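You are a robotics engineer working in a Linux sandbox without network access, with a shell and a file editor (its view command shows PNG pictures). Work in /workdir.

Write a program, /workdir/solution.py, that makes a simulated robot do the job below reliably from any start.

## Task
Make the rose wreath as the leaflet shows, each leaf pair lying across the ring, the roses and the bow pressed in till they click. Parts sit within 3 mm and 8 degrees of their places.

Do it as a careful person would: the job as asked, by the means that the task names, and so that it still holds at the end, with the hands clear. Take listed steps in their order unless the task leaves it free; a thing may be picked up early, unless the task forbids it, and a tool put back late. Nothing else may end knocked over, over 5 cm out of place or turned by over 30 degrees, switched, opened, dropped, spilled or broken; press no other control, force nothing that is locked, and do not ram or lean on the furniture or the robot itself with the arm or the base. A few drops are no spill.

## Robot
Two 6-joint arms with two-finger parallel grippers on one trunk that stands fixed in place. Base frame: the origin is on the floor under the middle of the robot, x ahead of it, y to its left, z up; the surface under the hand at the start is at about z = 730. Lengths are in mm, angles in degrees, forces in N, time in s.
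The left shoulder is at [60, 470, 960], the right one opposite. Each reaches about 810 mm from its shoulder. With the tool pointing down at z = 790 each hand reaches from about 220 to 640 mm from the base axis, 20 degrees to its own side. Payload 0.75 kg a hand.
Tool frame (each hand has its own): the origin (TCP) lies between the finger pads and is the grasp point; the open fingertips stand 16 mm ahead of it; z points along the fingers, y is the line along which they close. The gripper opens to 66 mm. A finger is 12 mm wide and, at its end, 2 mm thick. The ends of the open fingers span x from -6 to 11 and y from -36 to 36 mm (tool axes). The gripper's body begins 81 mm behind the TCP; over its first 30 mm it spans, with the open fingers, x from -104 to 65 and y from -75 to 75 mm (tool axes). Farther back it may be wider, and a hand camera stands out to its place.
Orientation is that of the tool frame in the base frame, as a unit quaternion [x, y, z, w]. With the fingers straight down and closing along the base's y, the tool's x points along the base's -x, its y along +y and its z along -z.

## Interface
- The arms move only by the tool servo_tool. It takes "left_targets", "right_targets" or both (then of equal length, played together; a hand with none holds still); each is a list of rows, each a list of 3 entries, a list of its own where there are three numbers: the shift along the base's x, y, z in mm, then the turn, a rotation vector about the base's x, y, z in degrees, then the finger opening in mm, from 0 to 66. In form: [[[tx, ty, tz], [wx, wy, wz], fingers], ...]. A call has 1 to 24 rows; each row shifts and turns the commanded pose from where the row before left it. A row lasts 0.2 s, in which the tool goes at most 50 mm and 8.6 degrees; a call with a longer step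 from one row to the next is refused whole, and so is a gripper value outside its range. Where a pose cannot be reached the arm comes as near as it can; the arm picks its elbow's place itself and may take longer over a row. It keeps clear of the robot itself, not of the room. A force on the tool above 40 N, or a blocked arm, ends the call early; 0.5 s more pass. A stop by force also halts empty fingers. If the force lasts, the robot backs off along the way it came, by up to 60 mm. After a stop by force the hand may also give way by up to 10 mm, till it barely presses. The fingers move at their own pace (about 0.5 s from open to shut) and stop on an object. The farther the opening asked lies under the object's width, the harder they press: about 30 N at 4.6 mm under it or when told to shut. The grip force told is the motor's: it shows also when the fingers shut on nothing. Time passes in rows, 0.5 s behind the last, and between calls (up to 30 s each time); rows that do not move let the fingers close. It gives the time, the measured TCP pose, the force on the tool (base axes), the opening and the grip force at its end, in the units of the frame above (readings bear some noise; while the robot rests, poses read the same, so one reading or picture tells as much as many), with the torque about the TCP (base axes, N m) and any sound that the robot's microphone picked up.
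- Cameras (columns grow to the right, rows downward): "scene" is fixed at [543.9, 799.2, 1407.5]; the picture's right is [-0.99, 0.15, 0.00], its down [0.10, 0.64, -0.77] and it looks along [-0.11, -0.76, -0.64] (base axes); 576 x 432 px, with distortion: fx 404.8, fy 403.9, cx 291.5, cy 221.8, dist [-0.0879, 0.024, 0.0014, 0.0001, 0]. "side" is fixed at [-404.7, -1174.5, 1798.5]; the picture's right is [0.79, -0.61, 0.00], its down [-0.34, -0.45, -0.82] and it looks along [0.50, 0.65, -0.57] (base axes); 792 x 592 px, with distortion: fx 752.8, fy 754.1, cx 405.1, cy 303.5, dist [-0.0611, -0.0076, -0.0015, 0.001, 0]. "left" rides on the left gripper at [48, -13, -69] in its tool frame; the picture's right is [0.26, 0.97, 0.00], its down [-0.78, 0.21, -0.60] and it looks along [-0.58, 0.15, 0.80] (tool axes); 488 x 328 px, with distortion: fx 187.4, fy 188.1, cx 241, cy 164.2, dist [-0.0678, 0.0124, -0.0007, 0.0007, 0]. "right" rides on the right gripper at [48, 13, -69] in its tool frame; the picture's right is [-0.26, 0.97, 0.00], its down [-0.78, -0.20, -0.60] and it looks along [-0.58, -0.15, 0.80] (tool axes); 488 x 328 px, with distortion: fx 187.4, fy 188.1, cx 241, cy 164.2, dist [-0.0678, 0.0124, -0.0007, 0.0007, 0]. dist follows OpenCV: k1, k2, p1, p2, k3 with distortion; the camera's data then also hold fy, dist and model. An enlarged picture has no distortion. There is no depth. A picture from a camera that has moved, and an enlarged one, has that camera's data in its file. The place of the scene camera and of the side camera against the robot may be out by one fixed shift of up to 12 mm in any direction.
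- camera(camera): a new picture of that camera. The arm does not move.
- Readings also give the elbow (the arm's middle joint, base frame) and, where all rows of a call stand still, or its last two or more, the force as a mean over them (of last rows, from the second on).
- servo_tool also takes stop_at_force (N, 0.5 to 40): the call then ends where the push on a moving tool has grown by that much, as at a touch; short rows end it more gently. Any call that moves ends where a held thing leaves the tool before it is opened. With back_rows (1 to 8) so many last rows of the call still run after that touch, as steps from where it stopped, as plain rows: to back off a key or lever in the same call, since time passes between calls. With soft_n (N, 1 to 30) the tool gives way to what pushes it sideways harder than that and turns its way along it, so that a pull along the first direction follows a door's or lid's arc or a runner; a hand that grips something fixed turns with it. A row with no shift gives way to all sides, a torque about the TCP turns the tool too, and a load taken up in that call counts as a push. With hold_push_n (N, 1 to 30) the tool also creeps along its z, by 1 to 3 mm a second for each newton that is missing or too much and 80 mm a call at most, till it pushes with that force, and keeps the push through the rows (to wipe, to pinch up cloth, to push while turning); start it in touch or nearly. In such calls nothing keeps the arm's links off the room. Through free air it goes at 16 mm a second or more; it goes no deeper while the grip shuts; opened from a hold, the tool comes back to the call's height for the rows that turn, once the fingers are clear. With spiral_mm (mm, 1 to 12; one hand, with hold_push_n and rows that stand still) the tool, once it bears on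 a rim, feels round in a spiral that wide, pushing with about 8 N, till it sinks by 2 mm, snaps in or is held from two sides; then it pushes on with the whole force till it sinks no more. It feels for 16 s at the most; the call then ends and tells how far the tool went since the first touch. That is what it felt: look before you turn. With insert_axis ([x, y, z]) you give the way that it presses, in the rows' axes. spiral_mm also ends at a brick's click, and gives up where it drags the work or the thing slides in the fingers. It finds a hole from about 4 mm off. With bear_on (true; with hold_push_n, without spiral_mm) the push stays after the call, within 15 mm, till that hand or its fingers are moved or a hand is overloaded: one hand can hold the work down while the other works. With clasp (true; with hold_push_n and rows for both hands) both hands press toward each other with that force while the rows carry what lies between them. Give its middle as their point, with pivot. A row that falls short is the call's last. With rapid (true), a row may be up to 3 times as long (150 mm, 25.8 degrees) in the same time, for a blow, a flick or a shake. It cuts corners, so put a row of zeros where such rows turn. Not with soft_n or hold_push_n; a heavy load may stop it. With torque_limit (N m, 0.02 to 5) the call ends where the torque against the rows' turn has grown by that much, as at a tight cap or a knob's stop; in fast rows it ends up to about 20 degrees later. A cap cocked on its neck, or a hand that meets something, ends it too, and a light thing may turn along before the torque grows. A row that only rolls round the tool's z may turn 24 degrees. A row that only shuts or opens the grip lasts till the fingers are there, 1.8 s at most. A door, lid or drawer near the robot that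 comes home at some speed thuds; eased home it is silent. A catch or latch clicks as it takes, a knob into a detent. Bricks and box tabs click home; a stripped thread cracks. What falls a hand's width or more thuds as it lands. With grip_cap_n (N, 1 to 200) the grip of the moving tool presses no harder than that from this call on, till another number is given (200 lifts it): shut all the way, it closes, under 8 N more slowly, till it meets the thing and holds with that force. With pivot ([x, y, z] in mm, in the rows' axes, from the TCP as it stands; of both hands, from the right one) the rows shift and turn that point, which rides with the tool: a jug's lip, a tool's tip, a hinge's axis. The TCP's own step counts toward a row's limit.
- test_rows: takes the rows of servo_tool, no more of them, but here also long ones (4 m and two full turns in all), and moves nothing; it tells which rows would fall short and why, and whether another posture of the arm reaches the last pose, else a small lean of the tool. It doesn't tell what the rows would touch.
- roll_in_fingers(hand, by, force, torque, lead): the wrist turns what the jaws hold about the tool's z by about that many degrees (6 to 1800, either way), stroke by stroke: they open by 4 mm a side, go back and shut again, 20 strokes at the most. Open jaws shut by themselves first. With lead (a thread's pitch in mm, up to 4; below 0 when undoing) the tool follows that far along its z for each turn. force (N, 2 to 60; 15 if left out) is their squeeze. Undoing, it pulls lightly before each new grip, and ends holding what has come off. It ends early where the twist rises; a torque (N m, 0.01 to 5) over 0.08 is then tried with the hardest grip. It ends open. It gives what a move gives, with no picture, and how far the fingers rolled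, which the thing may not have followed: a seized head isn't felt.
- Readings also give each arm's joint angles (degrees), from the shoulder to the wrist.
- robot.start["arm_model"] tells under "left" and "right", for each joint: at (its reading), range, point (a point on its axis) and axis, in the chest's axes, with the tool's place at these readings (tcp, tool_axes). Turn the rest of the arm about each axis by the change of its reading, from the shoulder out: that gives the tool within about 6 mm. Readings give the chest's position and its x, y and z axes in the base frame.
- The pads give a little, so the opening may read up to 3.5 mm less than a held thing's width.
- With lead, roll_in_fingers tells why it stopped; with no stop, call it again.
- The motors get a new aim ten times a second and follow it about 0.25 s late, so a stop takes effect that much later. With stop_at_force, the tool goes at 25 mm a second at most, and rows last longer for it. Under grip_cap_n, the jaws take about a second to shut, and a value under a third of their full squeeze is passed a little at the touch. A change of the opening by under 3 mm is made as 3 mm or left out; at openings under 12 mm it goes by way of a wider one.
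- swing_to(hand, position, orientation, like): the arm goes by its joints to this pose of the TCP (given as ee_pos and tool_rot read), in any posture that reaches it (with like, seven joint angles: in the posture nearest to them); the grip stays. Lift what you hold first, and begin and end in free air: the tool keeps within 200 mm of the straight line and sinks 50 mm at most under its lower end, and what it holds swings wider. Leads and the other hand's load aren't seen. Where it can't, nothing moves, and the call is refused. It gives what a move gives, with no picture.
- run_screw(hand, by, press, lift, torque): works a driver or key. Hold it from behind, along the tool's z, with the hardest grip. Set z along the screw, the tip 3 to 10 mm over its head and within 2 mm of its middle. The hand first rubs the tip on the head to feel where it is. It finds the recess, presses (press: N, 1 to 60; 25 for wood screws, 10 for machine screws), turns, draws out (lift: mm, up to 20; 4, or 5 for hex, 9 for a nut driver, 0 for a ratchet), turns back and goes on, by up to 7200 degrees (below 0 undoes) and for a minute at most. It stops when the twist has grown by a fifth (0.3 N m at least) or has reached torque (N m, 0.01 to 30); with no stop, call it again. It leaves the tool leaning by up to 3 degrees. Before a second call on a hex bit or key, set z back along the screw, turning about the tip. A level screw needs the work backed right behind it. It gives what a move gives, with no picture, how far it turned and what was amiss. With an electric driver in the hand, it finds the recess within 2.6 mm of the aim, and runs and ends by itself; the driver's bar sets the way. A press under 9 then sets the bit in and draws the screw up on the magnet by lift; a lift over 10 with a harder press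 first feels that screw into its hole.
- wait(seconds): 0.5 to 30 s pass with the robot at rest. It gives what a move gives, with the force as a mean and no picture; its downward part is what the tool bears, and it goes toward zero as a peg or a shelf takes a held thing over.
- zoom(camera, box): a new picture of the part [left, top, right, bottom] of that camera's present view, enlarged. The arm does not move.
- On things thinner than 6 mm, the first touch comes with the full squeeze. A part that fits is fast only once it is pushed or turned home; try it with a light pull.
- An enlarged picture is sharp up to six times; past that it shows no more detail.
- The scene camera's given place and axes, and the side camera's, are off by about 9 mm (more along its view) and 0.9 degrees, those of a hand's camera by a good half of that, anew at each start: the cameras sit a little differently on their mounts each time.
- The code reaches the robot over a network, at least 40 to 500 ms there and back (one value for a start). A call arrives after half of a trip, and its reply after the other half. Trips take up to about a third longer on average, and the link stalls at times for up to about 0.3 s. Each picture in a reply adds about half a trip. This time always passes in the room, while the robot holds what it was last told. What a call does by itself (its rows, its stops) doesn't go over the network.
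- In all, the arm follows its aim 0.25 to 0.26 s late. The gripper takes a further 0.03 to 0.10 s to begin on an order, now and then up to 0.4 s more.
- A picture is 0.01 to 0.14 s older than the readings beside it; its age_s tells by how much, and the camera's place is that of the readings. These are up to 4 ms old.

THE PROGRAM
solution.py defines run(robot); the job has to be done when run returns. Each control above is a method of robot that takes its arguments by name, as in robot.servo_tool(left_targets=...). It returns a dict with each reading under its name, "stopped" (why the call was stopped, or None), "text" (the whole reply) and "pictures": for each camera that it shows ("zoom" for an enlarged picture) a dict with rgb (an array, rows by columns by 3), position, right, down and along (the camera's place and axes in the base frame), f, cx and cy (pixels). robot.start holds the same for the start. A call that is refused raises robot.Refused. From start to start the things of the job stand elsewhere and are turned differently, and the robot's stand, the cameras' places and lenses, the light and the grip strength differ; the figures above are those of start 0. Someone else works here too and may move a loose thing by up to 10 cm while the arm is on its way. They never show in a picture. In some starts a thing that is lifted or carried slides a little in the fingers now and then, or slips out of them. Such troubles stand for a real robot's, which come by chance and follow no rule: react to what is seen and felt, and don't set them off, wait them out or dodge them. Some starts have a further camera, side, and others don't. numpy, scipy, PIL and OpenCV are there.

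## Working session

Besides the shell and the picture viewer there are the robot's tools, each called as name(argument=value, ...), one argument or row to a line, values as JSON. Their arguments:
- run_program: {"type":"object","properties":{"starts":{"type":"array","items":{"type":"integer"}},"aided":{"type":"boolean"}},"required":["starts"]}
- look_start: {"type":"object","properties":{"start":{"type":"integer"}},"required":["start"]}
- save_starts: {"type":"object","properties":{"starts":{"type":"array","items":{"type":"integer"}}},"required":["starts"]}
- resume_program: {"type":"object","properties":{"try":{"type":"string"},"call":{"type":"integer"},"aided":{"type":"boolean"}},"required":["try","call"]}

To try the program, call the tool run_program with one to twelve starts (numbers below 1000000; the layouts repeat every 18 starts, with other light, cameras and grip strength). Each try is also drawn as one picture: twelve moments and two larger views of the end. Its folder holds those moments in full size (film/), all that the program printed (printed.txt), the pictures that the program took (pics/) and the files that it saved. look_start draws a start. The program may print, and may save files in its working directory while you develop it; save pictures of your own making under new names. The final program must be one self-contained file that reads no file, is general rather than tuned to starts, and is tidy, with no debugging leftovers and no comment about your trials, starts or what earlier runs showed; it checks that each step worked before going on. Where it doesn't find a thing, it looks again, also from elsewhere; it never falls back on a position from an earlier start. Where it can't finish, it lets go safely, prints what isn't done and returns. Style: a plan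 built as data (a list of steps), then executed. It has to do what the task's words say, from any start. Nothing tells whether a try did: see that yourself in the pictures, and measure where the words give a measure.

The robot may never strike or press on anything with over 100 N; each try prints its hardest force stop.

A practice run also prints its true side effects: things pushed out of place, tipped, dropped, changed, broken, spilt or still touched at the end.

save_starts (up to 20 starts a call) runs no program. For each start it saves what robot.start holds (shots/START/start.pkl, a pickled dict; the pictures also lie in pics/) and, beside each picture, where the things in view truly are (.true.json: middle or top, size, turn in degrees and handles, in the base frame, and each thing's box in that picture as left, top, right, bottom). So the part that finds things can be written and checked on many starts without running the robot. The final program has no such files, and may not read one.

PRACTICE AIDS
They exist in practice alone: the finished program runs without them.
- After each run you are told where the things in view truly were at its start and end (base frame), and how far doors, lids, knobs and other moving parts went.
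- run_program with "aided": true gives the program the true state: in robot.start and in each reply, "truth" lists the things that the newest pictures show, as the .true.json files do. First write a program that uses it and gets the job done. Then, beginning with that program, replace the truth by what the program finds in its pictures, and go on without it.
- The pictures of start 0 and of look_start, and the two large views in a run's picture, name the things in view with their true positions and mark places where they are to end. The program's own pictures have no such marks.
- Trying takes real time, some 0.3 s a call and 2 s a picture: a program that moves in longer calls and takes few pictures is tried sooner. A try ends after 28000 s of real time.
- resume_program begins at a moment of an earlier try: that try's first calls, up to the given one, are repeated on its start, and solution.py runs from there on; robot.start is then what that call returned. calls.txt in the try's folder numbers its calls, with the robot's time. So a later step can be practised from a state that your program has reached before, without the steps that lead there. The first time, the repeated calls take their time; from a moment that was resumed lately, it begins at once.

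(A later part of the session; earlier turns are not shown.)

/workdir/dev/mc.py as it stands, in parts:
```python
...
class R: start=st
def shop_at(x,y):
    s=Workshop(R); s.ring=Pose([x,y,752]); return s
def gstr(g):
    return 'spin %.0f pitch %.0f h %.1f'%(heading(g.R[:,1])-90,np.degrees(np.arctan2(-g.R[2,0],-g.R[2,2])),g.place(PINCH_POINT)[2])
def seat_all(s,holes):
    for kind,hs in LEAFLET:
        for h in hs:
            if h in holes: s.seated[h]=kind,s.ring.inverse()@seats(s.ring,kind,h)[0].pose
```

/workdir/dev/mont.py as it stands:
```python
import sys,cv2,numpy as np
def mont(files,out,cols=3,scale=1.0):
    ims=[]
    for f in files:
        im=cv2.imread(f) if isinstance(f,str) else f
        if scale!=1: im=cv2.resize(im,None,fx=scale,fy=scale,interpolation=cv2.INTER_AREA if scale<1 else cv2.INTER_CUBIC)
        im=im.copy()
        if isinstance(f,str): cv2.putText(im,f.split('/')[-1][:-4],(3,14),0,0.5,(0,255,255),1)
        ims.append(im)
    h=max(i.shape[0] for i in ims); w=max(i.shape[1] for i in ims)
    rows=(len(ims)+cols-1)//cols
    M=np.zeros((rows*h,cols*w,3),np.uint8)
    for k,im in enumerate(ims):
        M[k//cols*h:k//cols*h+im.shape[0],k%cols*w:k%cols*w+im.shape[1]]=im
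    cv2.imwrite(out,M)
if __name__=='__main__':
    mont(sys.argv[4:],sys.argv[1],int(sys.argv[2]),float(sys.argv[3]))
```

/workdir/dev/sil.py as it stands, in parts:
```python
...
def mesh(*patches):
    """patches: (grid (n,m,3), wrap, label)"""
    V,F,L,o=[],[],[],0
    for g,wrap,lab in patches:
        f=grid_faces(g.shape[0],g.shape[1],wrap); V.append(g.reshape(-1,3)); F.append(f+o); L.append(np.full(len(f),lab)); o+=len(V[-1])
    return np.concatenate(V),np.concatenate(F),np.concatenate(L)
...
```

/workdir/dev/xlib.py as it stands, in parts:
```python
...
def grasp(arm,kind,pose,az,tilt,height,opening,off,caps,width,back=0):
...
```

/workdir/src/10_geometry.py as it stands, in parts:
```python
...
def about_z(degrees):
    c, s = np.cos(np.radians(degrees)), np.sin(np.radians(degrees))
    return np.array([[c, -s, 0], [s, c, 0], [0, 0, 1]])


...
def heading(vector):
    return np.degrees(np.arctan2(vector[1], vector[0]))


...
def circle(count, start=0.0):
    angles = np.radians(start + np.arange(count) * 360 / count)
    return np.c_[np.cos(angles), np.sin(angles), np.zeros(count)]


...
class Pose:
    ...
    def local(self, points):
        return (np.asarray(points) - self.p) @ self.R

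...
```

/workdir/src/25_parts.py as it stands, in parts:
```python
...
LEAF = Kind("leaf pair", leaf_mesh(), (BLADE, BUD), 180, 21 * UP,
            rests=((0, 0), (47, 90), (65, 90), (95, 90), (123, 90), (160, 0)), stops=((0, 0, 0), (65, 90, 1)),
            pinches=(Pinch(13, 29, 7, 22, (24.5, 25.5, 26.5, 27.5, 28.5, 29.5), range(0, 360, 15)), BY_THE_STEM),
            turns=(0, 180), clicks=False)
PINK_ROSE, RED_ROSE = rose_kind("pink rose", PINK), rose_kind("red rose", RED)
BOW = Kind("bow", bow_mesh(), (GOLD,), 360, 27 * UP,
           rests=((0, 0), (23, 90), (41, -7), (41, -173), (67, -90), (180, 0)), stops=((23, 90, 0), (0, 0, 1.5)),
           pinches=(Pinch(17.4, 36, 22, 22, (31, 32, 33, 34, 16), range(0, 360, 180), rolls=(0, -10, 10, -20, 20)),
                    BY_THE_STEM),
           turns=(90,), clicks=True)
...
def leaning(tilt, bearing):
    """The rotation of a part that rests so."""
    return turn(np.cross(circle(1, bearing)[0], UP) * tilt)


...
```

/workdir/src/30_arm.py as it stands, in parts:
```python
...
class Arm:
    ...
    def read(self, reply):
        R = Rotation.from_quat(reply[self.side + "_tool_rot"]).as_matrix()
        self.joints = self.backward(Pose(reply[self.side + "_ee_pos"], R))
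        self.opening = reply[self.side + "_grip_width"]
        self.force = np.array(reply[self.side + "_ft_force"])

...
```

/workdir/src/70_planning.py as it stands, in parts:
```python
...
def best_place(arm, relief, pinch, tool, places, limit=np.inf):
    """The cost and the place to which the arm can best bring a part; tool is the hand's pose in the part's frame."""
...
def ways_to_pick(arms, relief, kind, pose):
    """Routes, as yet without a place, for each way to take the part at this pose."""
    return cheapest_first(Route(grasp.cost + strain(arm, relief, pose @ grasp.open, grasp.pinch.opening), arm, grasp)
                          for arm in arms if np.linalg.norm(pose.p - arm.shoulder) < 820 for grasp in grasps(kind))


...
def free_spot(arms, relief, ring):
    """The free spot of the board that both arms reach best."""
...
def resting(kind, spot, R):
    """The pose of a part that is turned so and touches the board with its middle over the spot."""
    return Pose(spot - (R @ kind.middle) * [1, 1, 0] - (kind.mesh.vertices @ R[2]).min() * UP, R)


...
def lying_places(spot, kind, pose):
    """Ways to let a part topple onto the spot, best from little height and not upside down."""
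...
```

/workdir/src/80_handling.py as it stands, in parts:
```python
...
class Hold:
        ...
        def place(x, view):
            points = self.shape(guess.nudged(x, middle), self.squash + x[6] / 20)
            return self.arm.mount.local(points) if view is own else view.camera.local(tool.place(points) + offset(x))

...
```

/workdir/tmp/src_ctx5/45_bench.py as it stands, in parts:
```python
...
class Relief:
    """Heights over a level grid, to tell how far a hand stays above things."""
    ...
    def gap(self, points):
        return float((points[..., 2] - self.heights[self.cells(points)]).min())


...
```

```bash
cd /workdir; grep -E "recognise|route|PUTDOWN|setback|survey|^set|stopped" runs/031_start6/log.txt | awk -F'#' '{n=$2+0; if (n>620 && n<1620 || n==0) print}' | cut -c1-215 | sed -n '8,110p'
```

```text
set leaf pair 7 of 7
set pink rose 1 of 4
set pink rose 2 of 4
   # 649 stopped:  | heard: snap
set pink rose 3 of 4
  #659 recognise 0.02 tip [576.5 415.  784.6] c [584.6 398.9 777.2] yaw -81.7 tilt 114.6 TRUE pink [567.8 361.  756. ] yaw -170.0 tilt 161
  setback: there is no pink rose where one was expected
  #678 survey [('pink', [383.0, 462.0], 1.02), ('pink', [569.0, 359.0], 0.81), ('red ', [490.0, 405.0], 0.89), ('red ', [514.0, 495.0], 0.87), ('bow', [477.0, 244.0], 0.59)]
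  #683 recognise 0.82 tip [568.3 366.7 775.7] c [568.6 360.4 757.2] yaw -172.9 tilt 161.0 TRUE pink [567.8 361.  756. ] yaw -170.0 tilt 161
  #683 route 22.38 left hole None spin -252 pitch 30 h 27.0 roll 0 picklean 14 margins 19 17 [353.1 -50.9 764.8] tilt 101 w 44
  #708 PUTDOWN [353.1 -50.9 764.8] tilt 101
  #714 recognise 0.83 tip [388.8 -99.5 773.7] c [386.4 -95.7 754.7] yaw -148.7 tilt 166.5 TRUE pink [386.8 -95.  754. ] yaw -146.0 tilt 166
  #714 route 22.73 right hole None spin -252 pitch -30 h 27.0 roll 0 picklean 17 margins 12 28 [367.1 -98.5 767.2] tilt 107 w 44
  #738 PUTDOWN [367.1 -98.5 767.2] tilt 107
  #743 recognise 0.84 tip [376.1 -63.1 773.5] c [376.5 -58.3 754.7] yaw 174.5 tilt 165.4 TRUE pink [376.8 -58.  754. ] yaw 178.0 tilt 166
  #743 route 23.99 left hole None spin -108 pitch 30 h 27.0 roll 0 picklean 18 margins 11 17 [344.6 -65.3 766.7] tilt 105 w 44
  #765 PUTDOWN [344.6 -65.3 766.7] tilt 105
  #771 recognise 0.84 tip [382.  -75.9 773.5] c [386.  -74.6 754.5] yaw 178.0 tilt 165.2 TRUE pink [386.8 -74.  754. ] yaw 109.0 tilt 166
  #771 route 23.22 right hole None spin 0 pitch 30 h 27.0 roll 0 picklean 16 margins 10 24 [344.6 -65.1 766.4] tilt 105 w 44
   # 783 stopped: stopped in row 5 (right hand): the held thing left the tool; the commanded pose is now the measured one | 
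  #783 move stopped right stopped in row 5 (right hand): the held thing left the tool; the commanded pose is now the measured 
  setback: the pink rose is not in the fingers as it should be
  #805 survey [('pink', [382.0, 463.0], 1.0), ('pink', [386.0, -64.0], 0.82), ('red ', [492.0, 415.0], 0.91), ('red ', [512.0, 494.0], 0.89), ('bow', [477.0, 250.0], 0.57)]
  #810 recognise 0.81 tip [381.2 -74.1 773.4] c [385.6 -72.6 754.5] yaw -95.2 tilt 165.0 TRUE pink [385.8 -71.  754. ] yaw 123.0 tilt 166
  #810 route 23.64 right hole None spin 72 pitch 30 h 27.0 roll 0 picklean 16 margins 6 26 [369.2 -98.9 766.4] tilt 105 w 44
  #830 PUTDOWN [369.2 -98.9 766.4] tilt 105
  #834 recognise 0.84 tip [371.1 -63.3 773.4] c [372.7 -59.5 754.4] yaw -123.6 tilt 165.3 TRUE pink [372.8 -58.  754. ] yaw 169.0 tilt 166
  #834 route 24.26 left hole None spin -36 pitch 30 h 27.0 roll 0 picklean 18 margins 11 12 [346.2 -60.7 766.7] tilt 105 w 44
  #856 PUTDOWN [346.2 -60.7 766.7] tilt 105
  #862 recognise 0.84 tip [384.  -82.3 773.4] c [388.  -81.  754.4] yaw 177.7 tilt 165.4 TRUE pink [388.8 -80.  754. ] yaw 108.0 tilt 166
  #862 route 23.17 right hole None spin 0 pitch 30 h 27.0 roll 0 picklean 16 margins 10 19 [377.7 -98.  766.5] tilt 105 w 44
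  #883 PUTDOWN [377.7 -98.  766.5] tilt 105
  #888 recognise 0.84 tip [368.9 -63.5 773.3] c [369.  -58.7 754.4] yaw 178.4 tilt 165.5 TRUE pink [369.8 -58.  754. ] yaw -178.0 tilt 166
  #888 route 24.25 right hole None spin -108 pitch 30 h 27.0 roll 0 picklean 18 margins 11 25 [345.3 -80.8 766.7] tilt 105 w 44
  #911 PUTDOWN [345.3 -80.8 766.7] tilt 105
  #916 recognise 0.82 tip [378.8 -70.  773. ] c [382.5 -67.6 754. ] yaw -161.8 tilt 164.6 TRUE pink [383.8 -67.  754. ] yaw 130.0 tilt 166
  #916 route 23.69 right hole None spin -180 pitch -30 h 27.0 roll 0 picklean 15 margins 7 27 [343.7 -72.3 766.3] tilt 105 w 44
  #941 PUTDOWN [343.7 -72.3 766.3] tilt 105
  #946 recognise 0.83 tip [378.5 -71.5 773.7] c [382.3 -71.  754.6] yaw 164.1 tilt 166.5 TRUE pink [383.8 -70.  754. ] yaw 95.0 tilt 166
  #946 route 23.08 right hole None spin 0 pitch 30 h 27.0 roll 0 picklean 18 margins 12 23 [358.9 -96.  766.8] tilt 106 w 44
  #968 PUTDOWN [358.9 -96.  766.8] tilt 106
  #972 recognise 0.83 tip [374.3 -65.3 773.3] c [377.5 -62.1 754.3] yaw -151.4 tilt 164.5 TRUE pink [378.8 -61.  754. ] yaw 140.0 tilt 166
  setback: the pink rose does not come to lie so that it can be set
  #991 survey [('pink', [378.0, -66.0], 0.9), ('pink', [383.0, 462.0], 1.0), ('red ', [490.0, 408.0], 0.92), ('red ', [513.0, 495.0], 0.85), ('bow', [476.0, 247.0], 0.63)]
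  #996 recognise 0.81 tip [374.4 -64.7 773.5] c [377.6 -61.8 754.6] yaw -150.3 tilt 165.0 TRUE pink [378.8 -61.  754. ] yaw 140.0 tilt 166
  #996 route 24.62 left hole None spin -36 pitch 30 h 27.0 roll 0 picklean 18 margins 5 17 [345.2 -63.1 766.5] tilt 105 w 44
  #1014 move stopped left out of reach
  setback: the left arm did not get there: out of reach
  #1040 survey [('pink', [383.0, 464.0], 0.96), ('pink', [391.0, -68.0], 0.8), ('red ', [490.0, 412.0], 0.9), ('red ', [513.0, 494.0], 0.79), ('bow', [476.0, 249.0], 0.62)]
  #1045 recognise 0.81 tip [381.6 -71.2 773.2] c [385.2 -69.  754.2] yaw -169.7 tilt 165.0 TRUE pink [385.8 -68.  754. ] yaw 122.0 tilt 166
  #1045 route 23.93 right hole None spin 0 pitch 30 h 27.0 roll 0 picklean 16 margins 6 20 [356.7 -95.  766.3] tilt 105 w 44
  #1058 move stopped right out of reach
  setback: the right arm did not get there: out of reach
  #1084 survey [('pink', [369.0, -69.0], 0.85), ('pink', [383.0, 462.0], 1.0), ('red ', [491.0, 405.0], 0.9), ('red ', [514.0, 495.0], 0.86), ('bow', [477.0, 244.0], 0.59)]
  #1089 recognise 0.82 tip [362.9 -61.1 773.9] c [366.5 -59.1 754.9] yaw -172.4 tilt 165.5 TRUE pink [367.8 -58.  754. ] yaw 119.0 tilt 166
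  #1089 route 23.52 right hole None spin 0 pitch 30 h 27.0 roll 0 picklean 17 margins 8 26 [368.3 -98.8 766.6] tilt 106 w 44
  #1113 PUTDOWN [368.3 -98.8 766.6] tilt 106
  #1117 recognise 0.84 tip [367.7 -60.4 773.2] c [367.7 -55.6 754.3] yaw -177.9 tilt 165.5 TRUE pink [368.8 -55.  754. ] yaw -175.0 tilt 166
  #1117 route 24.53 right hole None spin -252 pitch -30 h 27.0 roll 0 picklean 16 margins 3 28 [366.5 -98.6 766.8] tilt 105 w 44
  #1117 move stopped right out of reach
  setback: the right arm did not get there: out of reach
  #1136 survey [('pink', [367.0, -46.0], 0.76), ('pink', [382.0, 464.0], 1.02), ('red ', [492.0, 415.0], 0.89), ('red ', [512.0, 494.0], 0.92), ('bow', [478.0, 249.0], 0.59)]
  #1141 recognise 0.82 tip [367.5 -60.6 773.4] c [368.  -56.6 754.3] yaw -106.6 tilt 165.6 TRUE pink [368.8 -55.  754. ] yaw -175.0 tilt 166
  #1141 route 24.44 right hole None spin -36 pitch 30 h 27.0 roll 0 picklean 19 margins 12 25 [345.5 -81.4 766.8] tilt 106 w 44
  #1162 PUTDOWN [345.5 -81.4 766.8] tilt 106
  #1167 recognise 0.83 tip [380.4 -72.2 773.4] c [384.  -69.8 754.4] yaw -161.9 tilt 165.0 TRUE pink [384.8 -69.  754. ] yaw 129.0 tilt 166
  #1167 route 23.61 right hole None spin -180 pitch -30 h 27.0 roll 0 picklean 16 margins 6 27 [343.7 -72.3 766.5] tilt 105 w 44
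  #1189 PUTDOWN [343.7 -72.3 766.5] tilt 105
  #1194 recognise 0.84 tip [379.3 -70.8 773.6] c [383.4 -71.7 754.6] yaw -133.2 tilt 166.2 TRUE pink [384.8 -70.  754. ] yaw 84.0 tilt 166
  #1194 route 24.02 right hole None spin -108 pitch -30 h 27.0 roll 0 picklean 18 margins 16 24 [348.3 -70.  772.5] tilt 126 w 44
  #1217 PUTDOWN [348.3 -70.  772.5] tilt 126
  #1223 recognise 0.84 tip [371.  -70.3 773.8] c [374.8 -70.1 754.7] yaw 157.6 tilt 166.4 TRUE pink [375.8 -69.  754. ] yaw 88.0 tilt 166
  #1223 route 23.04 right hole None spin 0 pitch 30 h 27.0 roll 0 picklean 18 margins 15 21 [357.  -95.  766.7] tilt 106 w 44
  #1242 PUTDOWN [357.  -95.  766.7] tilt 106
  #1246 recognise 0.81 tip [375.8 -64.8 772.6] c [379.2 -62.  753.7] yaw -157.9 tilt 164.5 TRUE pink [379.8 -61.  754. ] yaw 133.0 tilt 166
  #1246 route 24.42 right hole None spin -180 pitch -30 h 27.0 roll 0 picklean 15 margins 5 28 [343.8 -74.9 766.3] tilt 104 w 44
  #1271 PUTDOWN [343.8 -74.9 766.3] tilt 104
  #1276 recognise 0.84 tip [376.7 -66.3 773.5] c [380.8 -67.  754.5] yaw -129.4 tilt 166.3 TRUE pink [381.8 -66.  754. ] yaw 88.0 tilt 166
  #1276 route 25.43 right hole None spin 36 pitch 0 h 27.0 roll 0 picklean 14 margins 22 22 [348.2 -71.3 772.6] tilt 126 w 44
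  #1297 PUTDOWN [348.2 -71.3 772.6] tilt 126
  #1303 recognise 0.82 tip [373.5 -75.9 774. ] c [377.4 -75.1 754.9] yaw 168.4 tilt 166.0 TRUE pink [378.8 -74.  754. ] yaw 99.0 tilt 166
  setback: the pink rose does not come to lie so that it can be set
  #1322 survey [('pink', [379.0, -82.0], 0.84), ('pink', [383.0, 463.0], 1.0), ('red ', [490.0, 408.0], 0.91), ('red ', [513.0, 495.0], 0.84), ('bow', [475.0, 247.0], 0.63)]
  #1327 recognise 0.83 tip [374.2 -75.7 774.5] c [378.1 -75.8 755.4] yaw -119.0 tilt 167.0 TRUE pink [378.8 -74.  754. ] yaw 99.0 tilt 166
  #1327 route 22.89 right hole None spin 72 pitch 30 h 27.0 roll 0 picklean 18 margins 13 25 [360.5 -96.7 767. ] tilt 107 w 44
  #1345 PUTDOWN [360.5 -96.7 767. ] tilt 107
  #1349 recognise 0.83 tip [373.2 -64.4 772.9] c [376.3 -61.1 754. ] yaw -145.8 tilt 164.5 TRUE pink [376.8 -60.  754. ] yaw 145.0 tilt 166
  #1349 route 24.95 left hole None spin -36 pitch 30 h 27.0 roll 0 picklean 17 margins 7 17 [344.6 -64.9 766.3] tilt 104 w 44
  #1369 PUTDOWN [344.6 -64.9 766.3] tilt 104
  #1375 recognise 0.84 tip [384.2 -76.1 773.5] c [388.6 -76.1 754.5] yaw -119.5 tilt 165.7 TRUE pink [388.8 -74.  754. ] yaw 99.0 tilt 166
  #1375 route 24.06 right hole None spin -108 pitch -30 h 27.0 roll 0 picklean 17 margins 13 17 [348.3 -75.  772.5] tilt 126 w 44
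  #1396 PUTDOWN [348.3 -75.  772.5] tilt 126
  #1402 recognise 0.83 tip [369.1 -69.4 773.7] c [373.4 -69.3 754.7] yaw -118.5 tilt 166.0 TRUE pink [373.8 -68.  754. ] yaw 99.0 tilt 166
  #1402 route 23.13 right hole None spin 72 pitch 30 h 27.0 roll 0 picklean 18 margins 13 28 [361.2 -97.1 766.5] tilt 106 w 44
  #1423 PUTDOWN [361.2 -97.1 766.5] tilt 106
  #1427 recognise 0.82 tip [372.5 -66.2 773. ] c [375.2 -62.7 754.1] yaw -140.6 tilt 164.6 TRUE pink [375.8 -62.  754. ] yaw 152.0 tilt 166
  #1427 route 24.59 left hole None spin -36 pitch 30 h 27.0 roll 0 picklean 17 margins 7 15 [344.  -67.7 766.4] tilt 105 w 44
  #1447 PUTDOWN [344.  -67.7 766.4] tilt 105
  #1453 recognise 0.84 tip [382.3 -74.5 773.9] c [386.3 -73.6 754.9] yaw 171.8 tilt 165.8 TRUE pink [387.8 -73.  754. ] yaw 102.0 tilt 166
  #1453 route 23.38 right hole None spin -180 pitch -30 h 27.0 roll 0 picklean 17 margins 12 25 [344.2 -76.2 766.7] tilt 106 w 44
   # 1466 stopped: stopped in row 5 (right hand): the held thing left the tool; the commanded pose is now the measured one | 
  #1466 move stopped right stopped in row 5 (right hand): the held thing left the tool; the commanded pose is now the measured 
  setback: the pink rose is not in the fingers as it should be
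```

```bash
cd /workdir; grep -E "recognise|route|PUTDOWN|setback|survey|^set|stopped|refine" runs/031_start6/log.txt | awk -F'#' '{n=$2+0; if ((n>1466 && n<1640) || (n>570 && n<660)) print}' | cut -c1-215 ; grep survey runs/031_start6/log.txt | head -3; ls runs/031_start6 | grep -v "^o" ; ls runs/031_start8/film
```

```text
  #573 refine 0.89 d [-2.3  0.2  1.3] tip [594.3  93.  740.5] c [593.8  92.4 759.9] yaw -117.7 tilt 0.6 TRUE pink [593.8  93.  760. ] yaw 168.0 tilt 0
  #582 refine 0.84 d [ 0.1  0.5 -0.1] tip [594.2  93.3 740.4] c [593.8  92.8 759.8] yaw -119.1 tilt 0.7 TRUE pink [593.8  93.  760. ] yaw 168.0 tilt 0
   # 591 stopped:  | heard: snap
  #595 refine 0.82 d [ 1.4 -0.7 -1. ] tip [595.3  92.1 739.5] c [595.1  91.6 759. ] yaw -119.1 tilt 0.8 TRUE pink [595.8  92.  759. ] yaw 167.0 tilt 0
  #601 recognise 0.85 tip [626.8 463.2 729.5] c [627.3 463.6 749. ] yaw 25.6 tilt 0.8 TRUE pink [624.8 463.  750. ] yaw -120.0 tilt 0
  #601 route 1.07 left hole 9 spin -252 pitch -22 h 27.0 roll 0 picklean 23 margins 16 11 [443.4 -30.1 739. ] tilt 0 w 44
  #606 refine 0.85 d [-0.7 -0.3  0.6] tip [626.2 462.9 730.1] c [626.6 463.3 749.6] yaw 26.3 tilt 0.9 TRUE pink [624.8 463.  750. ] yaw -120.0 tilt 0
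  #637 refine 0.87 d [-0.8 -0.8  1.1] tip [444.3 -31.3 740.4] c [444.9 -30.7 759.9] yaw 38.6 tilt 0.2 TRUE pink [444.8 -32.  760. ] yaw -107.0 tilt 0
  #644 refine 0.90 d [ 0.4 -0.3  0. ] tip [444.8 -31.3 740.5] c [445.3 -30.9 759.9] yaw 39.2 tilt 0.5 TRUE pink [444.8 -32.  760. ] yaw -107.0 tilt 0
   # 649 stopped:  | heard: snap
  #653 refine 0.89 d [ 0.6 -0.5 -1.2] tip [444.9 -31.6 739.3] c [445.5 -31.2 758.7] yaw 39.2 tilt 0.3 TRUE pink [444.8 -32.  759. ] yaw -107.0 tilt 0
  #659 recognise 0.02 tip [576.5 415.  784.6] c [584.6 398.9 777.2] yaw -81.7 tilt 114.6 TRUE pink [567.8 361.  756. ] yaw -170.0 tilt 161
  #1488 survey [('pink', [383.0, 464.0], 0.97), ('pink', [399.0, -57.0], 0.7), ('pink', [476.0, 6.0], 0.36), ('red ', [490.0, 412.0], 0.95), ('red ', [513.0, 494.0], 0.84), ('bow', [476.0, 250.0], 0.67)]
  #1494 recognise 0.46 tip [469.4 -46.9 751.1] c [454.8 -36.9 759.3] yaw -32.1 tilt 67.5 TRUE pink [444.8 -32.  759. ] yaw -107.0 tilt 0
  #1513 survey [('pink', [383.0, -82.0], 0.83), ('pink', [383.0, 462.0], 1.01), ('red ', [491.0, 405.0], 0.9), ('red ', [513.0, 495.0], 0.86), ('bow', [477.0, 245.0], 0.6)]
  #1518 recognise 0.83 tip [377.6 -72.9 773.9] c [381.3 -71.6 754.8] yaw 174.2 tilt 166.1 TRUE pink [382.8 -70.  754. ] yaw 105.0 tilt 166
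  #1518 route 23.29 right hole None spin 0 pitch 30 h 27.0 roll 0 picklean 18 margins 11 19 [344.7 -65.2 766.5] tilt 106 w 44
  #1523 refine 0.72 d [0.2 0.  1. ] tip [377.5 -73.3 774.7] c [381.4 -71.7 755.7] yaw 174.5 tilt 165.3 TRUE pink [382.8 -70.  754. ] yaw 105.0 tilt 166
  #1535 move stopped right out of reach
  #1562 survey [('pink', [356.0, -77.0], 0.74), ('pink', [382.0, 463.0], 1.02), ('red ', [492.0, 415.0], 0.89), ('red ', [512.0, 494.0], 0.92), ('bow', [477.0, 250.0], 0.6)]
  #1567 recognise 0.81 tip [335.5 -88.9 734.3] c [349.1 -82.1 746.5] yaw 131.5 tilt 52.3 TRUE pink [349.8 -83.  747. ] yaw -16.0 tilt 53
  #1567 route 3.67 right hole 5 spin -108 pitch 48 h 27.0 roll 0 picklean 9 margins 21 4 [443.4 126.2 739. ] tilt 0 w 44
  #1571 refine 0.82 d [ 0.  -0.2  0.5] tip [335.5 -89.5 735. ] c [349.1 -82.5 747. ] yaw 131.4 tilt 53.0 TRUE pink [349.8 -83.  747. ] yaw -16.0 tilt 53
  #1602 refine 0.56 d [-2.4 -0.7  1.6] tip [444.1 124.9 740.3] c [443.1 124.7 759.7] yaw 161.3 tilt 1.5 TRUE pink [442.8 125.  760. ] yaw 18.0 tilt 0
  #1608 refine 0.87 d [-0.6  0.3 -0.1] tip [443.  125.  740.1] c [442.3 124.9 759.6] yaw 164.4 tilt 0.7 TRUE pink [442.8 125.  760. ] yaw 18.0 tilt 0
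   # 1615 stopped:  | heard: snap
  #1619 refine 0.88 d [-1.   0.7 -1.1] tip [442.3 125.5 739.2] c [441.8 125.4 758.6] yaw 165.0 tilt 1.1 TRUE pink [442.8 125.  759. ] yaw 18.0 tilt 0
  #1624 recognise 0.90 tip [381.3 461.1 731. ] c [382.1 461.5 750.5] yaw 27.9 tilt 0.4 TRUE pink [380.8 461.  750. ] yaw -119.0 tilt 0
  #1624 route 6.90 left hole 13 spin 72 pitch 48 h 27.0 roll 0 picklean 48 margins 20 2 [595.9   4.7 739. ] tilt 0 w 44
  #1628 refine 0.73 d [ 0.5 -0.3 -1.1] tip [382.  461.2 730. ] c [382.7 461.3 749.4] yaw 28.0 tilt 0.7 TRUE pink [380.8 461.  750. ] yaw -119.0 tilt 0
  #75 survey [('leaf', [350.0, -390.0], 0.85), ('leaf', [360.0, -208.0], 0.86), ('leaf', [458.0, -379.0], 1.02), ('leaf', [449.0, -291.0], 0.87), ('leaf', [512.0, -176.0], 0.98), ('leaf', [545.0, -317.0], 0.94), ('leaf', [597.0, -222.0], 0.91), ('pink', [383.0, 462.0], 0.99), ('pink', [398.0, 360.0], 1.19), ('pink', [632.0, 395.0], 1.2), ('pink', [629.0, 465.0], 0.96), ('red ', [490.0, 408.0], 0.93), ('red ', [514.0, 495.0], 0.85), ('bow', [475.0, 247.0], 0.66)]
  #212 survey [('leaf', [351.0, -387.0], 0.96), ('leaf', [353.0, -223.0], 0.22), ('leaf', [455.0, -377.0], 0.94), ('leaf', [449.0, -292.0], 0.87), ('leaf', [545.0, -317.0], 0.98), ('pink', [383.0, 464.0], 0.97), ('pink', [399.0, 361.0], 1.22), ('pink', [630.0, 428.0], 2.25), ('red ', [491.0, 412.0], 0.86), ('red ', [512.0, 494.0], 0.8), ('bow', [476.0, 250.0], 0.64)]
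  #678 survey [('pink', [383.0, 462.0], 1.02), ('pink', [569.0, 359.0], 0.81), ('red ', [490.0, 405.0], 0.89), ('red ', [514.0, 495.0], 0.87), ('bow', [477.0, 244.0], 0.59)]
calls.txt
film
film.png
keep.pkl
log.txt
moves.pkl
pics
printed.txt
solution.py
00_0s.png
01_59s.png
02_114s.png
03_183s.png
04_284s.png
05_441s.png
06_717s.png
07_885s.png
08_1093s.png
09_1346s.png
10_1657s.png
11_2014s.png
```

```bash
cd /workdir; cat dev/mc.py; cat tmp/t1.py; ls runs/031_start8/pics | sed -n '1,3p'; ls runs/031_start8/o57* runs/031_start8/pics/57*
```

```text
exec(open('/workdir/dev/lib.py').read())
import time
st=pickle.load(open('/workdir/shots/0/start.pkl','rb'))
class R: start=st
def shop_at(x,y):
    s=Workshop(R); s.ring=Pose([x,y,752]); return s
def gstr(g):
    return 'spin %.0f pitch %.0f h %.1f'%(heading(g.R[:,1])-90,np.degrees(np.arctan2(-g.R[2,0],-g.R[2,2])),g.place(PINCH_POINT)[2])
def seat_all(s,holes):
    for kind,hs in LEAFLET:
        for h in hs:
            if h in holes: s.seated[h]=kind,s.ring.inverse()@seats(s.ring,kind,h)[0].pose
exec(open('/workdir/dev/mc.py').read())
for k in KINDS: print(k.name,[sum(g.pinch is p for g in grasps(k)) for p in k.pinches],k.crown)
for xy in ((519,-50),(469,-100),(519,100),(419,100)):
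  s=shop_at(*xy)
  for kind,holes,pre in ((LEAF,(2,),()),(LEAF,(0,),()),(PINK_ROSE,(1,),(0,2,4,6,8,10,12)),(PINK_ROSE,(13,),(0,2,4,6,8,10,12)),(RED_ROSE,(11,),(0,1,2,4,5,6,8,9,10,12,13)),(BOW,(7,),(0,1,2,3,4,5,6,8,9,10,11,12,13))):
    s.seated={}; seat_all(s,pre)
    pose=resting(kind,s.ring.place([60,-290,-16] if kind is LEAF else [0,215,-16]),about_z(40)@leaning(*kind.rests[1 if kind is not LEAF else 2]))
    msg=''
    for stops in range(4):
        t=time.time()
        try: r=s.choose_route(kind,pose,holes,stops)
        except Setback as e: msg+=str(e); break
        msg+=' | %.1f %s %s tilt %.0f (%.0fs)'%(r.cost,r.arm.side[0],gstr(r.grasp.closed),r.place.pose.tilt,time.time()-t)
        if r.place.hole is not None:
            a=s.nearer(r.place.pose.p); msg+=' press %.0f'%(180-pressing_pose(a,s.relief(),r.place.pose.place(kind.crown))[0].tilt); break
        pose=r.place.pose
    print(xy,kind.name[:4],holes,msg)
000_left.json
000_left.png
000_right.json
runs/031_start8/pics/571_zoom.json
runs/031_start8/pics/571_zoom.png
runs/031_start8/pics/572_zoom.json
runs/031_start8/pics/572_zoom.png
runs/031_start8/pics/576_zoom.json
runs/031_start8/pics/576_zoom.png
runs/031_start8/pics/577_zoom.json
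runs/031_start8/pics/577_zoom.pngls: cannot access 'runs/031_start8/o57*': No such file or directory
```

```bash
cd /workdir; python3 -c "
import cv2,numpy as np
a=[cv2.imread('runs/031_start8/pics/%d_zoom.png'%n) for n in (571,572)]
import glob
b=sorted(glob.glob('runs/031_start6/pics/68[0-3]_zoom.png')); print(b)
b=[cv2.imread(f) for f in b[-2:]]
cv2.imwrite('tmp/v.png',np.vstack([np.hstack(a),np.hstack(b)]))"
```

```text
['runs/031_start6/pics/680_zoom.png', 'runs/031_start6/pics/683_zoom.png']
```

View /workdir/tmp/v.png

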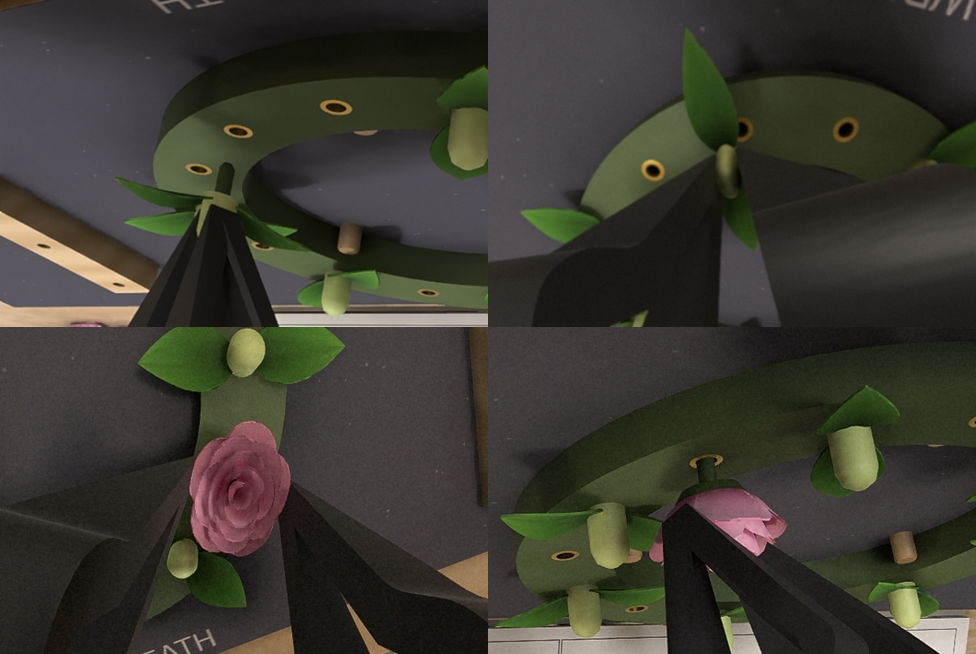

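View /workdir/runs/031_start8/film.png

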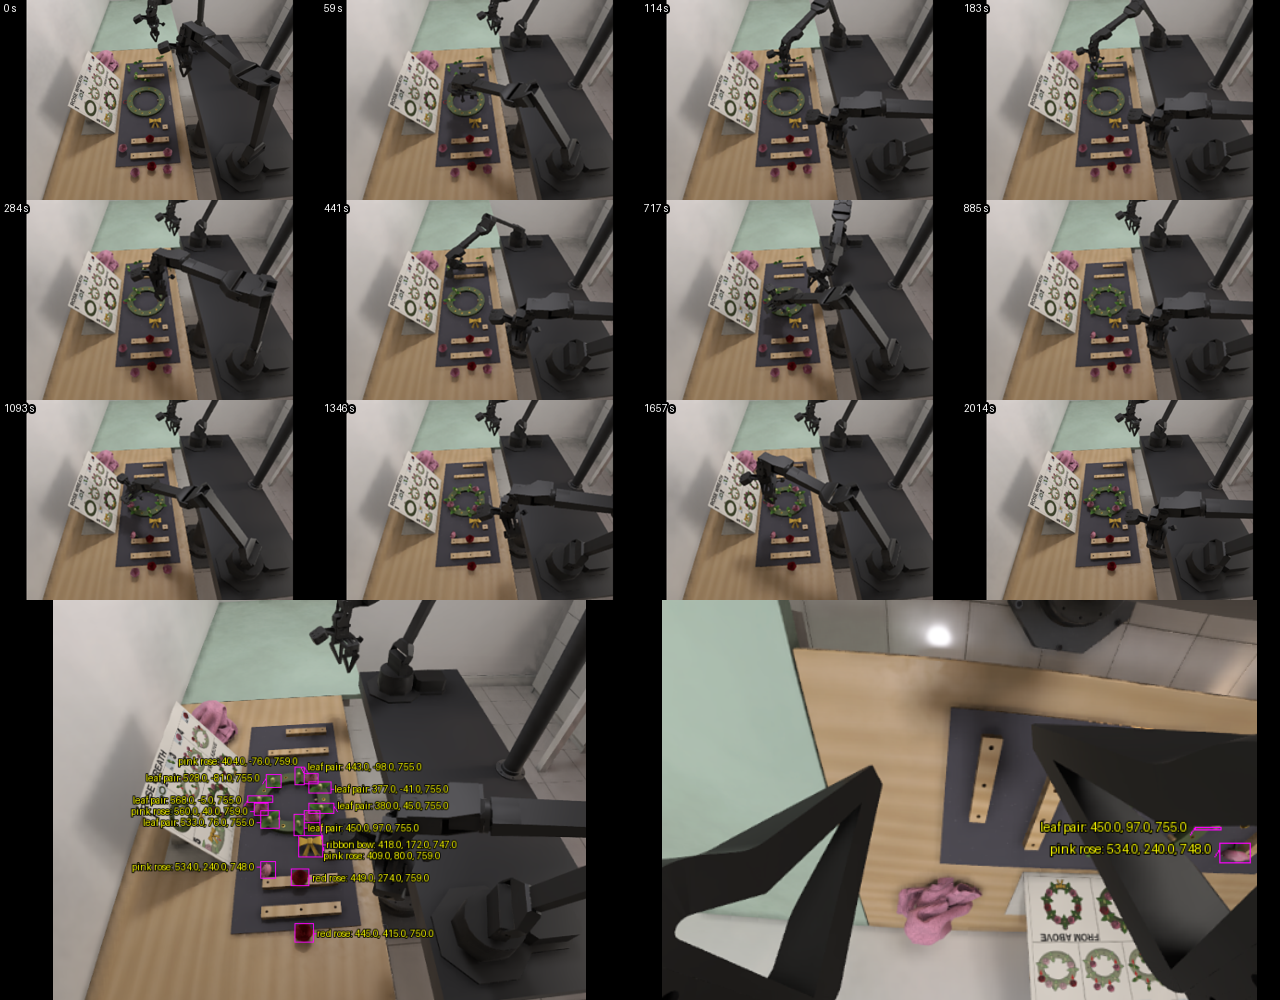

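```bash
cd /workdir; ls runs/031_start8/pics | tail -4; head -30 runs/031_start8/calls.txt | cut -c1-150; sed -n '570,580p' runs/031_start8/calls.txt | cut -c1-150; python3 - <<'E'
import pickle
k=pickle.load(open('runs/031_start8/keep.pkl','rb'))
for t in k[0]['truth']: print(t['name'],t['centre'],t.get('size'),t['yaw'],t['tilt'])
E
```

```text
996_zoom.json
996_zoom.png
999_zoom.json
999_zoom.png
1 2.8 s servo_tool
2 4.8 s servo_tool
3 7.7 s servo_tool
4 7.8 s zoom
5 7.9 s zoom
6 11.1 s servo_tool
7 14.1 s servo_tool
8 14.1 s zoom
9 14.3 s zoom
10 17.4 s servo_tool
11 20.6 s servo_tool
12 20.7 s zoom
13 20.8 s zoom
14 23.6 s servo_tool
15 23.7 s zoom
16 23.8 s zoom
17 28.0 s servo_tool
18 28.0 s zoom
19 28.1 s zoom
20 30.5 s servo_tool
21 30.6 s zoom
22 30.7 s zoom
23 34.3 s servo_tool
24 34.4 s zoom
25 34.5 s zoom
26 38.7 s servo_tool
27 38.7 s zoom
28 38.8 s zoom
29 44.2 s servo_tool
30 45.3 s servo_tool
570 908.3 s servo_tool
571 908.3 s zoom
572 911.3 s servo_tool
573 911.4 s zoom
574 918.0 s servo_tool
575 921.0 s servo_tool
576 921.0 s zoom
577 921.1 s zoom
578 924.4 s servo_tool
579 927.2 s servo_tool
580 927.3 s zoom
leaf pair [286.0, -310.0, 739.0] [80.0, 23.0, 33.0] -94.0 65
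leaf pair [470.0, -192.0, 745.0] [80.0, 23.0, 33.0] 162.0 65
leaf pair [593.0, -314.0, 752.0] [80.0, 23.0, 33.0] 103.0 0
leaf pair [535.0, -225.0, 755.0] [80.0, 23.0, 33.0] -90.0 0
leaf pair [352.0, -438.0, 746.0] [80.0, 23.0, 33.0] 24.0 0
leaf pair [487.0, -309.0, 745.0] [80.0, 23.0, 33.0] 147.0 65
leaf pair [529.0, -398.0, 743.0] [80.0, 23.0, 33.0] -156.0 55
ribbon bow [418.0, 172.0, 747.0] [65.0, 56.0, 35.0] 180.0 22
pink rose [364.0, 354.0, 759.0] [44.0, 44.0, 39.0] -90.0 0
red rose [445.0, 415.0, 750.0] [44.0, 44.0, 39.0] 172.0 0
pink rose [523.0, 439.0, 750.0] [44.0, 44.0, 39.0] 13.0 0
pink rose [372.0, 433.0, 750.0] [44.0, 44.0, 39.0] -99.0 0
red rose [449.0, 274.0, 759.0] [44.0, 44.0, 39.0] -90.0 0
pink rose [587.0, 317.0, 756.0] [44.0, 44.0, 39.0] 90.0 0
```

```bash
cd /workdir; cat dev/lib.py; cat > tmp/t2.py <<'E'
exec(open('/workdir/dev/mc.py').read())
s=shop_at(519,50); seat_all(s,(0,2,4,6,8,10,12,1,9))
kind=PINK_ROSE
pose=resting(kind,np.array([380,-66,736.]),about_z(40)@leaning(165,0))
relief=s.relief()
picks=ways_to_pick(s.arms,relief,kind,pose)
spot=free_spot(s.arms,relief,s.ring); print(spot)
L=lying_places(spot,kind,pose)
for p in picks[:200]:
    pitch=abs(np.degrees(np.arctan2(-p.grasp.closed.R[2,0],-p.grasp.closed.R[2,2])))
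    if pitch>140: continue
    c,pl=best_place(p.arm,relief,p.grasp.pinch,p.grasp.closed,[l for l in L if l.pose.tilt<95])
    print('%.1f'%p.cost,p.arm.side,gstr(p.grasp.closed),'lean %.0f'%(180-(pose@p.grasp.open).tilt),'%.1f'%c,pl and '%.0f'%pl.pose.tilt)
E
python3 tmp/t2.py | head -40
```

```text
import glob,sys,pickle
sys.path.insert(0,'/workdir/dev')
from mont import mont
for f in sorted(glob.glob('/workdir/src/*.py')): exec(compile(open(f).read(),f,'exec'))
np.set_printoptions(suppress=True,linewidth=200,precision=2)
class FakeArm:
    pass
def mkview(d):
    v=View.__new__(View); v.arm=FakeArm(); v.arm.colour_gain=d['gain']; v.arm.side=d['side']; v.rgb=d['rgb']; v.f=d['f']; v.centre=d['centre']; v.camera=Pose(*d['cam']); v.scores={}; v.finger_mask=d['hidden']; v.opening=d.get('opening',66)
    return v
def overlay(v,pts,mesh,labels,crop=None):
    im=np.ascontiguousarray(v.rgb[...,::-1]).copy()
    for lab,at,n,f in outline(v,pts,mesh,labels):
        gap,drop=find_edges(v,lab,at,n,3)
        for a,g,d in zip(at,gap,drop): cv2.circle(im,tuple(np.round(a*16).astype(int)),14,(255,255,0) if d>.3 and abs(g)<1.5 else (0,0,255),-1,cv2.LINE_AA,4)
    return im
class FakeRobot:
    def __init__(s,start): s.start=start
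def views006():
    st,log=pickle.load(open('/workdir/runs/006_start0/log.pkl','rb')); o=pickle.load(open('/workdir/runs/010_start0/out.pkl','rb'))
    arms={}
    for h in ('left','right'):
        a=arms[h]=Arm(FakeRobot(st),h); a.errors,p,R,a.colour_gain=o['cal'][h]; a.mount=Pose(p,R)
    out=[]
    for i,(name,k,r,last,dt) in enumerate(log):
        if name!='zoom': continue
        a=arms[k['camera']]; pic=r['pictures']['zoom']; a.read(last)
        R=Rotation.from_matrix(np.array([pic[k] for k in ("right","down","along")]).T).as_matrix()
        a.joints=a.backward(Pose(pic['position'],R)@MOUNTS[a.side].inverse()); v=View(a,pic); v.i=i; out.append(v)
    return out,np.array(o['ring'][0])-[469,0,752]
[384. -70. 736.]
2.1 right spin -180 pitch 120 h 27.0 lean 45 3.1 85
2.2 right spin 0 pitch -120 h 27.0 lean 45 3.1 85
3.4 right spin 36 pitch -120 h 27.0 lean 48 5.8 85
4.6 left spin 36 pitch -120 h 27.0 lean 48 5.8 85
```

```bash
cd /workdir; cat > dev/mc2.py <<'E'
exec(open('/workdir/dev/mc.py').read())
RESTS={LEAF:[(65,90),(65,90),(65,90),(47,90),(123,90),(95,90),(160,0)],PINK_ROSE:[(55,0),(55,36),(55,18),(165,0)],BOW:[(23,90),(23,90),(41,-7),(41,-173),(67,-90),(180,0)]}
PRE={LEAF:(0,2,4,12),PINK_ROSE:(0,2,4,6,8,10,12,1,9),BOW:(0,1,2,3,4,5,6,8,9,10,11,12,13)}
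def raw_relief(s):
    w=Relief.widen; Relief.widen=lambda self,m:self
    r=s.relief(); Relief.widen=w; return r
def random_case(rng,kind):
    xy=[(469,0),(419,-50),(519,-50),(519,100),(419,100),(519,50),(469,-100)][rng.integers(7)]
    s=shop_at(*xy); seat_all(s,PRE[kind]); raw=raw_relief(s)
    while True:
        y=rng.uniform(-450,130) if kind is LEAF else rng.uniform(-130,450)
        at=s.ring.place([rng.uniform(-170,140),y,-16]); rest=RESTS[kind][rng.integers(len(RESTS[kind]))]
        R=about_z(rng.uniform(0,360))@leaning(*rest); d=circle(1,rng.uniform(0,360))[0]
        for k in range(40):
            p=at+k*1.0*d; l=s.ring.local(p); p[2]=736 if abs(l[1])<402 and -167<l[0]<157 else 730
            pose=resting(kind,p,R)
            if raw.gap(pose.place(kind.mesh.surface))>-0.6: return s,pose,rest,k>0
E
cat > tmp/t3.py <<'E'
exec(open('/workdir/dev/mc2.py').read())
kind=[LEAF,PINK_ROSE,BOW][int(sys.argv[1])]; rng=np.random.default_rng(1); bad=0; N=120; out=[]
for i in range(N):
    s,pose,rest,touch=random_case(rng,kind)
    picks=ways_to_pick(s.arms,s.relief(),kind,pose)
    if not picks: bad+=1; out.append((rest,touch,s.ring.local(pose.place(kind.middle))[:2].round().tolist(),round(heading(pose.axis)),s.ring.p[:2].tolist()))
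print(kind.name,'no pick',bad,'of',N)
for o in out[:22]: print('  ',o)
E
(python3 tmp/t3.py 0 > tmp/o0.txt & python3 tmp/t3.py 1 > tmp/o1.txt; wait; python3 tmp/t3.py 2 > tmp/o2.txt); cat tmp/o[012].txt
```

```text
leaf pair no pick 12 of 120
   ((65, 90), True, [-131.0, -3.0], 24, [419.0, -50.0])
   ((65, 90), True, [124.0, -95.0], 36, [469.0, 0.0])
   ((47, 90), True, [-114.0, -60.0], 37, [519.0, 50.0])
   ((65, 90), True, [91.0, 124.0], -97, [469.0, -100.0])
   ((123, 90), True, [-88.0, -311.0], 105, [419.0, -50.0])
   ((123, 90), True, [49.0, 2.0], -160, [419.0, -50.0])
   ((65, 90), False, [133.0, 67.0], 1, [469.0, 0.0])
   ((65, 90), False, [80.0, -197.0], -144, [519.0, -50.0])
   ((95, 90), False, [105.0, -199.0], -114, [519.0, 100.0])
   ((65, 90), True, [123.0, -48.0], 149, [519.0, 100.0])
   ((123, 90), True, [34.0, -324.0], 6, [469.0, 0.0])
   ((65, 90), True, [84.0, -252.0], 77, [419.0, -50.0])
pink rose no pick 48 of 120
   ((55, 36), True, [11.0, 311.0], -44, [519.0, -50.0])
   ((55, 0), False, [94.0, 242.0], 33, [519.0, -50.0])
   ((55, 0), True, [109.0, -96.0], 130, [519.0, -50.0])
   ((55, 36), True, [36.0, 389.0], 133, [419.0, 100.0])
   ((55, 0), True, [-56.0, 4.0], -142, [519.0, 50.0])
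   ((55, 36), False, [81.0, 237.0], 52, [519.0, 50.0])
   ((55, 0), True, [-31.0, 241.0], 122, [469.0, 0.0])
   ((55, 36), False, [132.0, 96.0], 81, [519.0, 50.0])
   ((55, 0), True, [-5.0, 389.0], 47, [519.0, -50.0])
   ((55, 36), True, [-65.0, 318.0], -117, [419.0, -50.0])
   ((55, 36), False, [-156.0, -52.0], -75, [419.0, -50.0])
   ((55, 0), True, [12.0, -58.0], -85, [469.0, 0.0])
   ((55, 18), True, [-59.0, 388.0], 135, [469.0, 0.0])
   ((165, 0), False, [129.0, -76.0], -58, [469.0, 0.0])
   ((55, 36), False, [1.0, 31.0], 36, [519.0, 50.0])
   ((55, 0), False, [129.0, -59.0], 120, [469.0, -100.0])
   ((55, 36), False, [-51.0, 241.0], -149, [469.0, -100.0])
   ((55, 0), True, [148.0, -20.0], 82, [519.0, 100.0])
   ((55, 0), True, [-40.0, 241.0], -30, [419.0, 100.0])
   ((55, 36), True, [-120.0, 161.0], -3, [519.0, -50.0])
   ((55, 36), True, [4.0, -48.0], 63, [469.0, 0.0])
   ((55, 18), True, [51.0, -27.0], -20, [519.0, 50.0])
bow no pick 24 of 120
   ((67, -90), True, [-94.0, 314.0], 119, [469.0, 0.0])
   ((67, -90), False, [107.0, 150.0], -58, [419.0, 100.0])
   ((41, -7), False, [132.0, 96.0], 38, [519.0, 50.0])
   ((67, -90), False, [65.0, 443.0], -39, [419.0, 100.0])
   ((67, -90), False, [-165.0, 395.0], 90, [519.0, -50.0])
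   ((67, -90), True, [-149.0, 30.0], -36, [419.0, 100.0])
   ((67, -90), False, [-145.0, -118.0], 168, [519.0, 50.0])
   ((67, -90), True, [-122.0, 320.0], 29, [519.0, 50.0])
   ((23, 90), True, [125.0, 55.0], 19, [519.0, 50.0])
   ((67, -90), False, [99.0, 291.0], -25, [469.0, 0.0])
   ((67, -90), False, [117.0, 191.0], 148, [519.0, 50.0])
   ((67, -90), False, [138.0, 430.0], 28, [469.0, 0.0])
   ((23, 90), True, [121.0, 63.0], 40, [469.0, -100.0])
   ((67, -90), False, [28.0, 220.0], 49, [519.0, 50.0])
   ((67, -90), True, [-54.0, 396.0], 41, [419.0, -50.0])
   ((41, -173), False, [119.0, -85.0], -10, [519.0, 50.0])
   ((67, -90), False, [55.0, 167.0], 3, [519.0, 50.0])
   ((23, 90), True, [118.0, 67.0], 20, [469.0, 0.0])
   ((67, -90), False, [15.0, -7.0], -33, [469.0, -100.0])
   ((67, -90), False, [41.0, 195.0], 40, [519.0, 100.0])
   ((67, -90), False, [-156.0, 309.0], 165, [519.0, -50.0])
   ((67, -90), False, [3.0, 16.0], -167, [519.0, 100.0])
```

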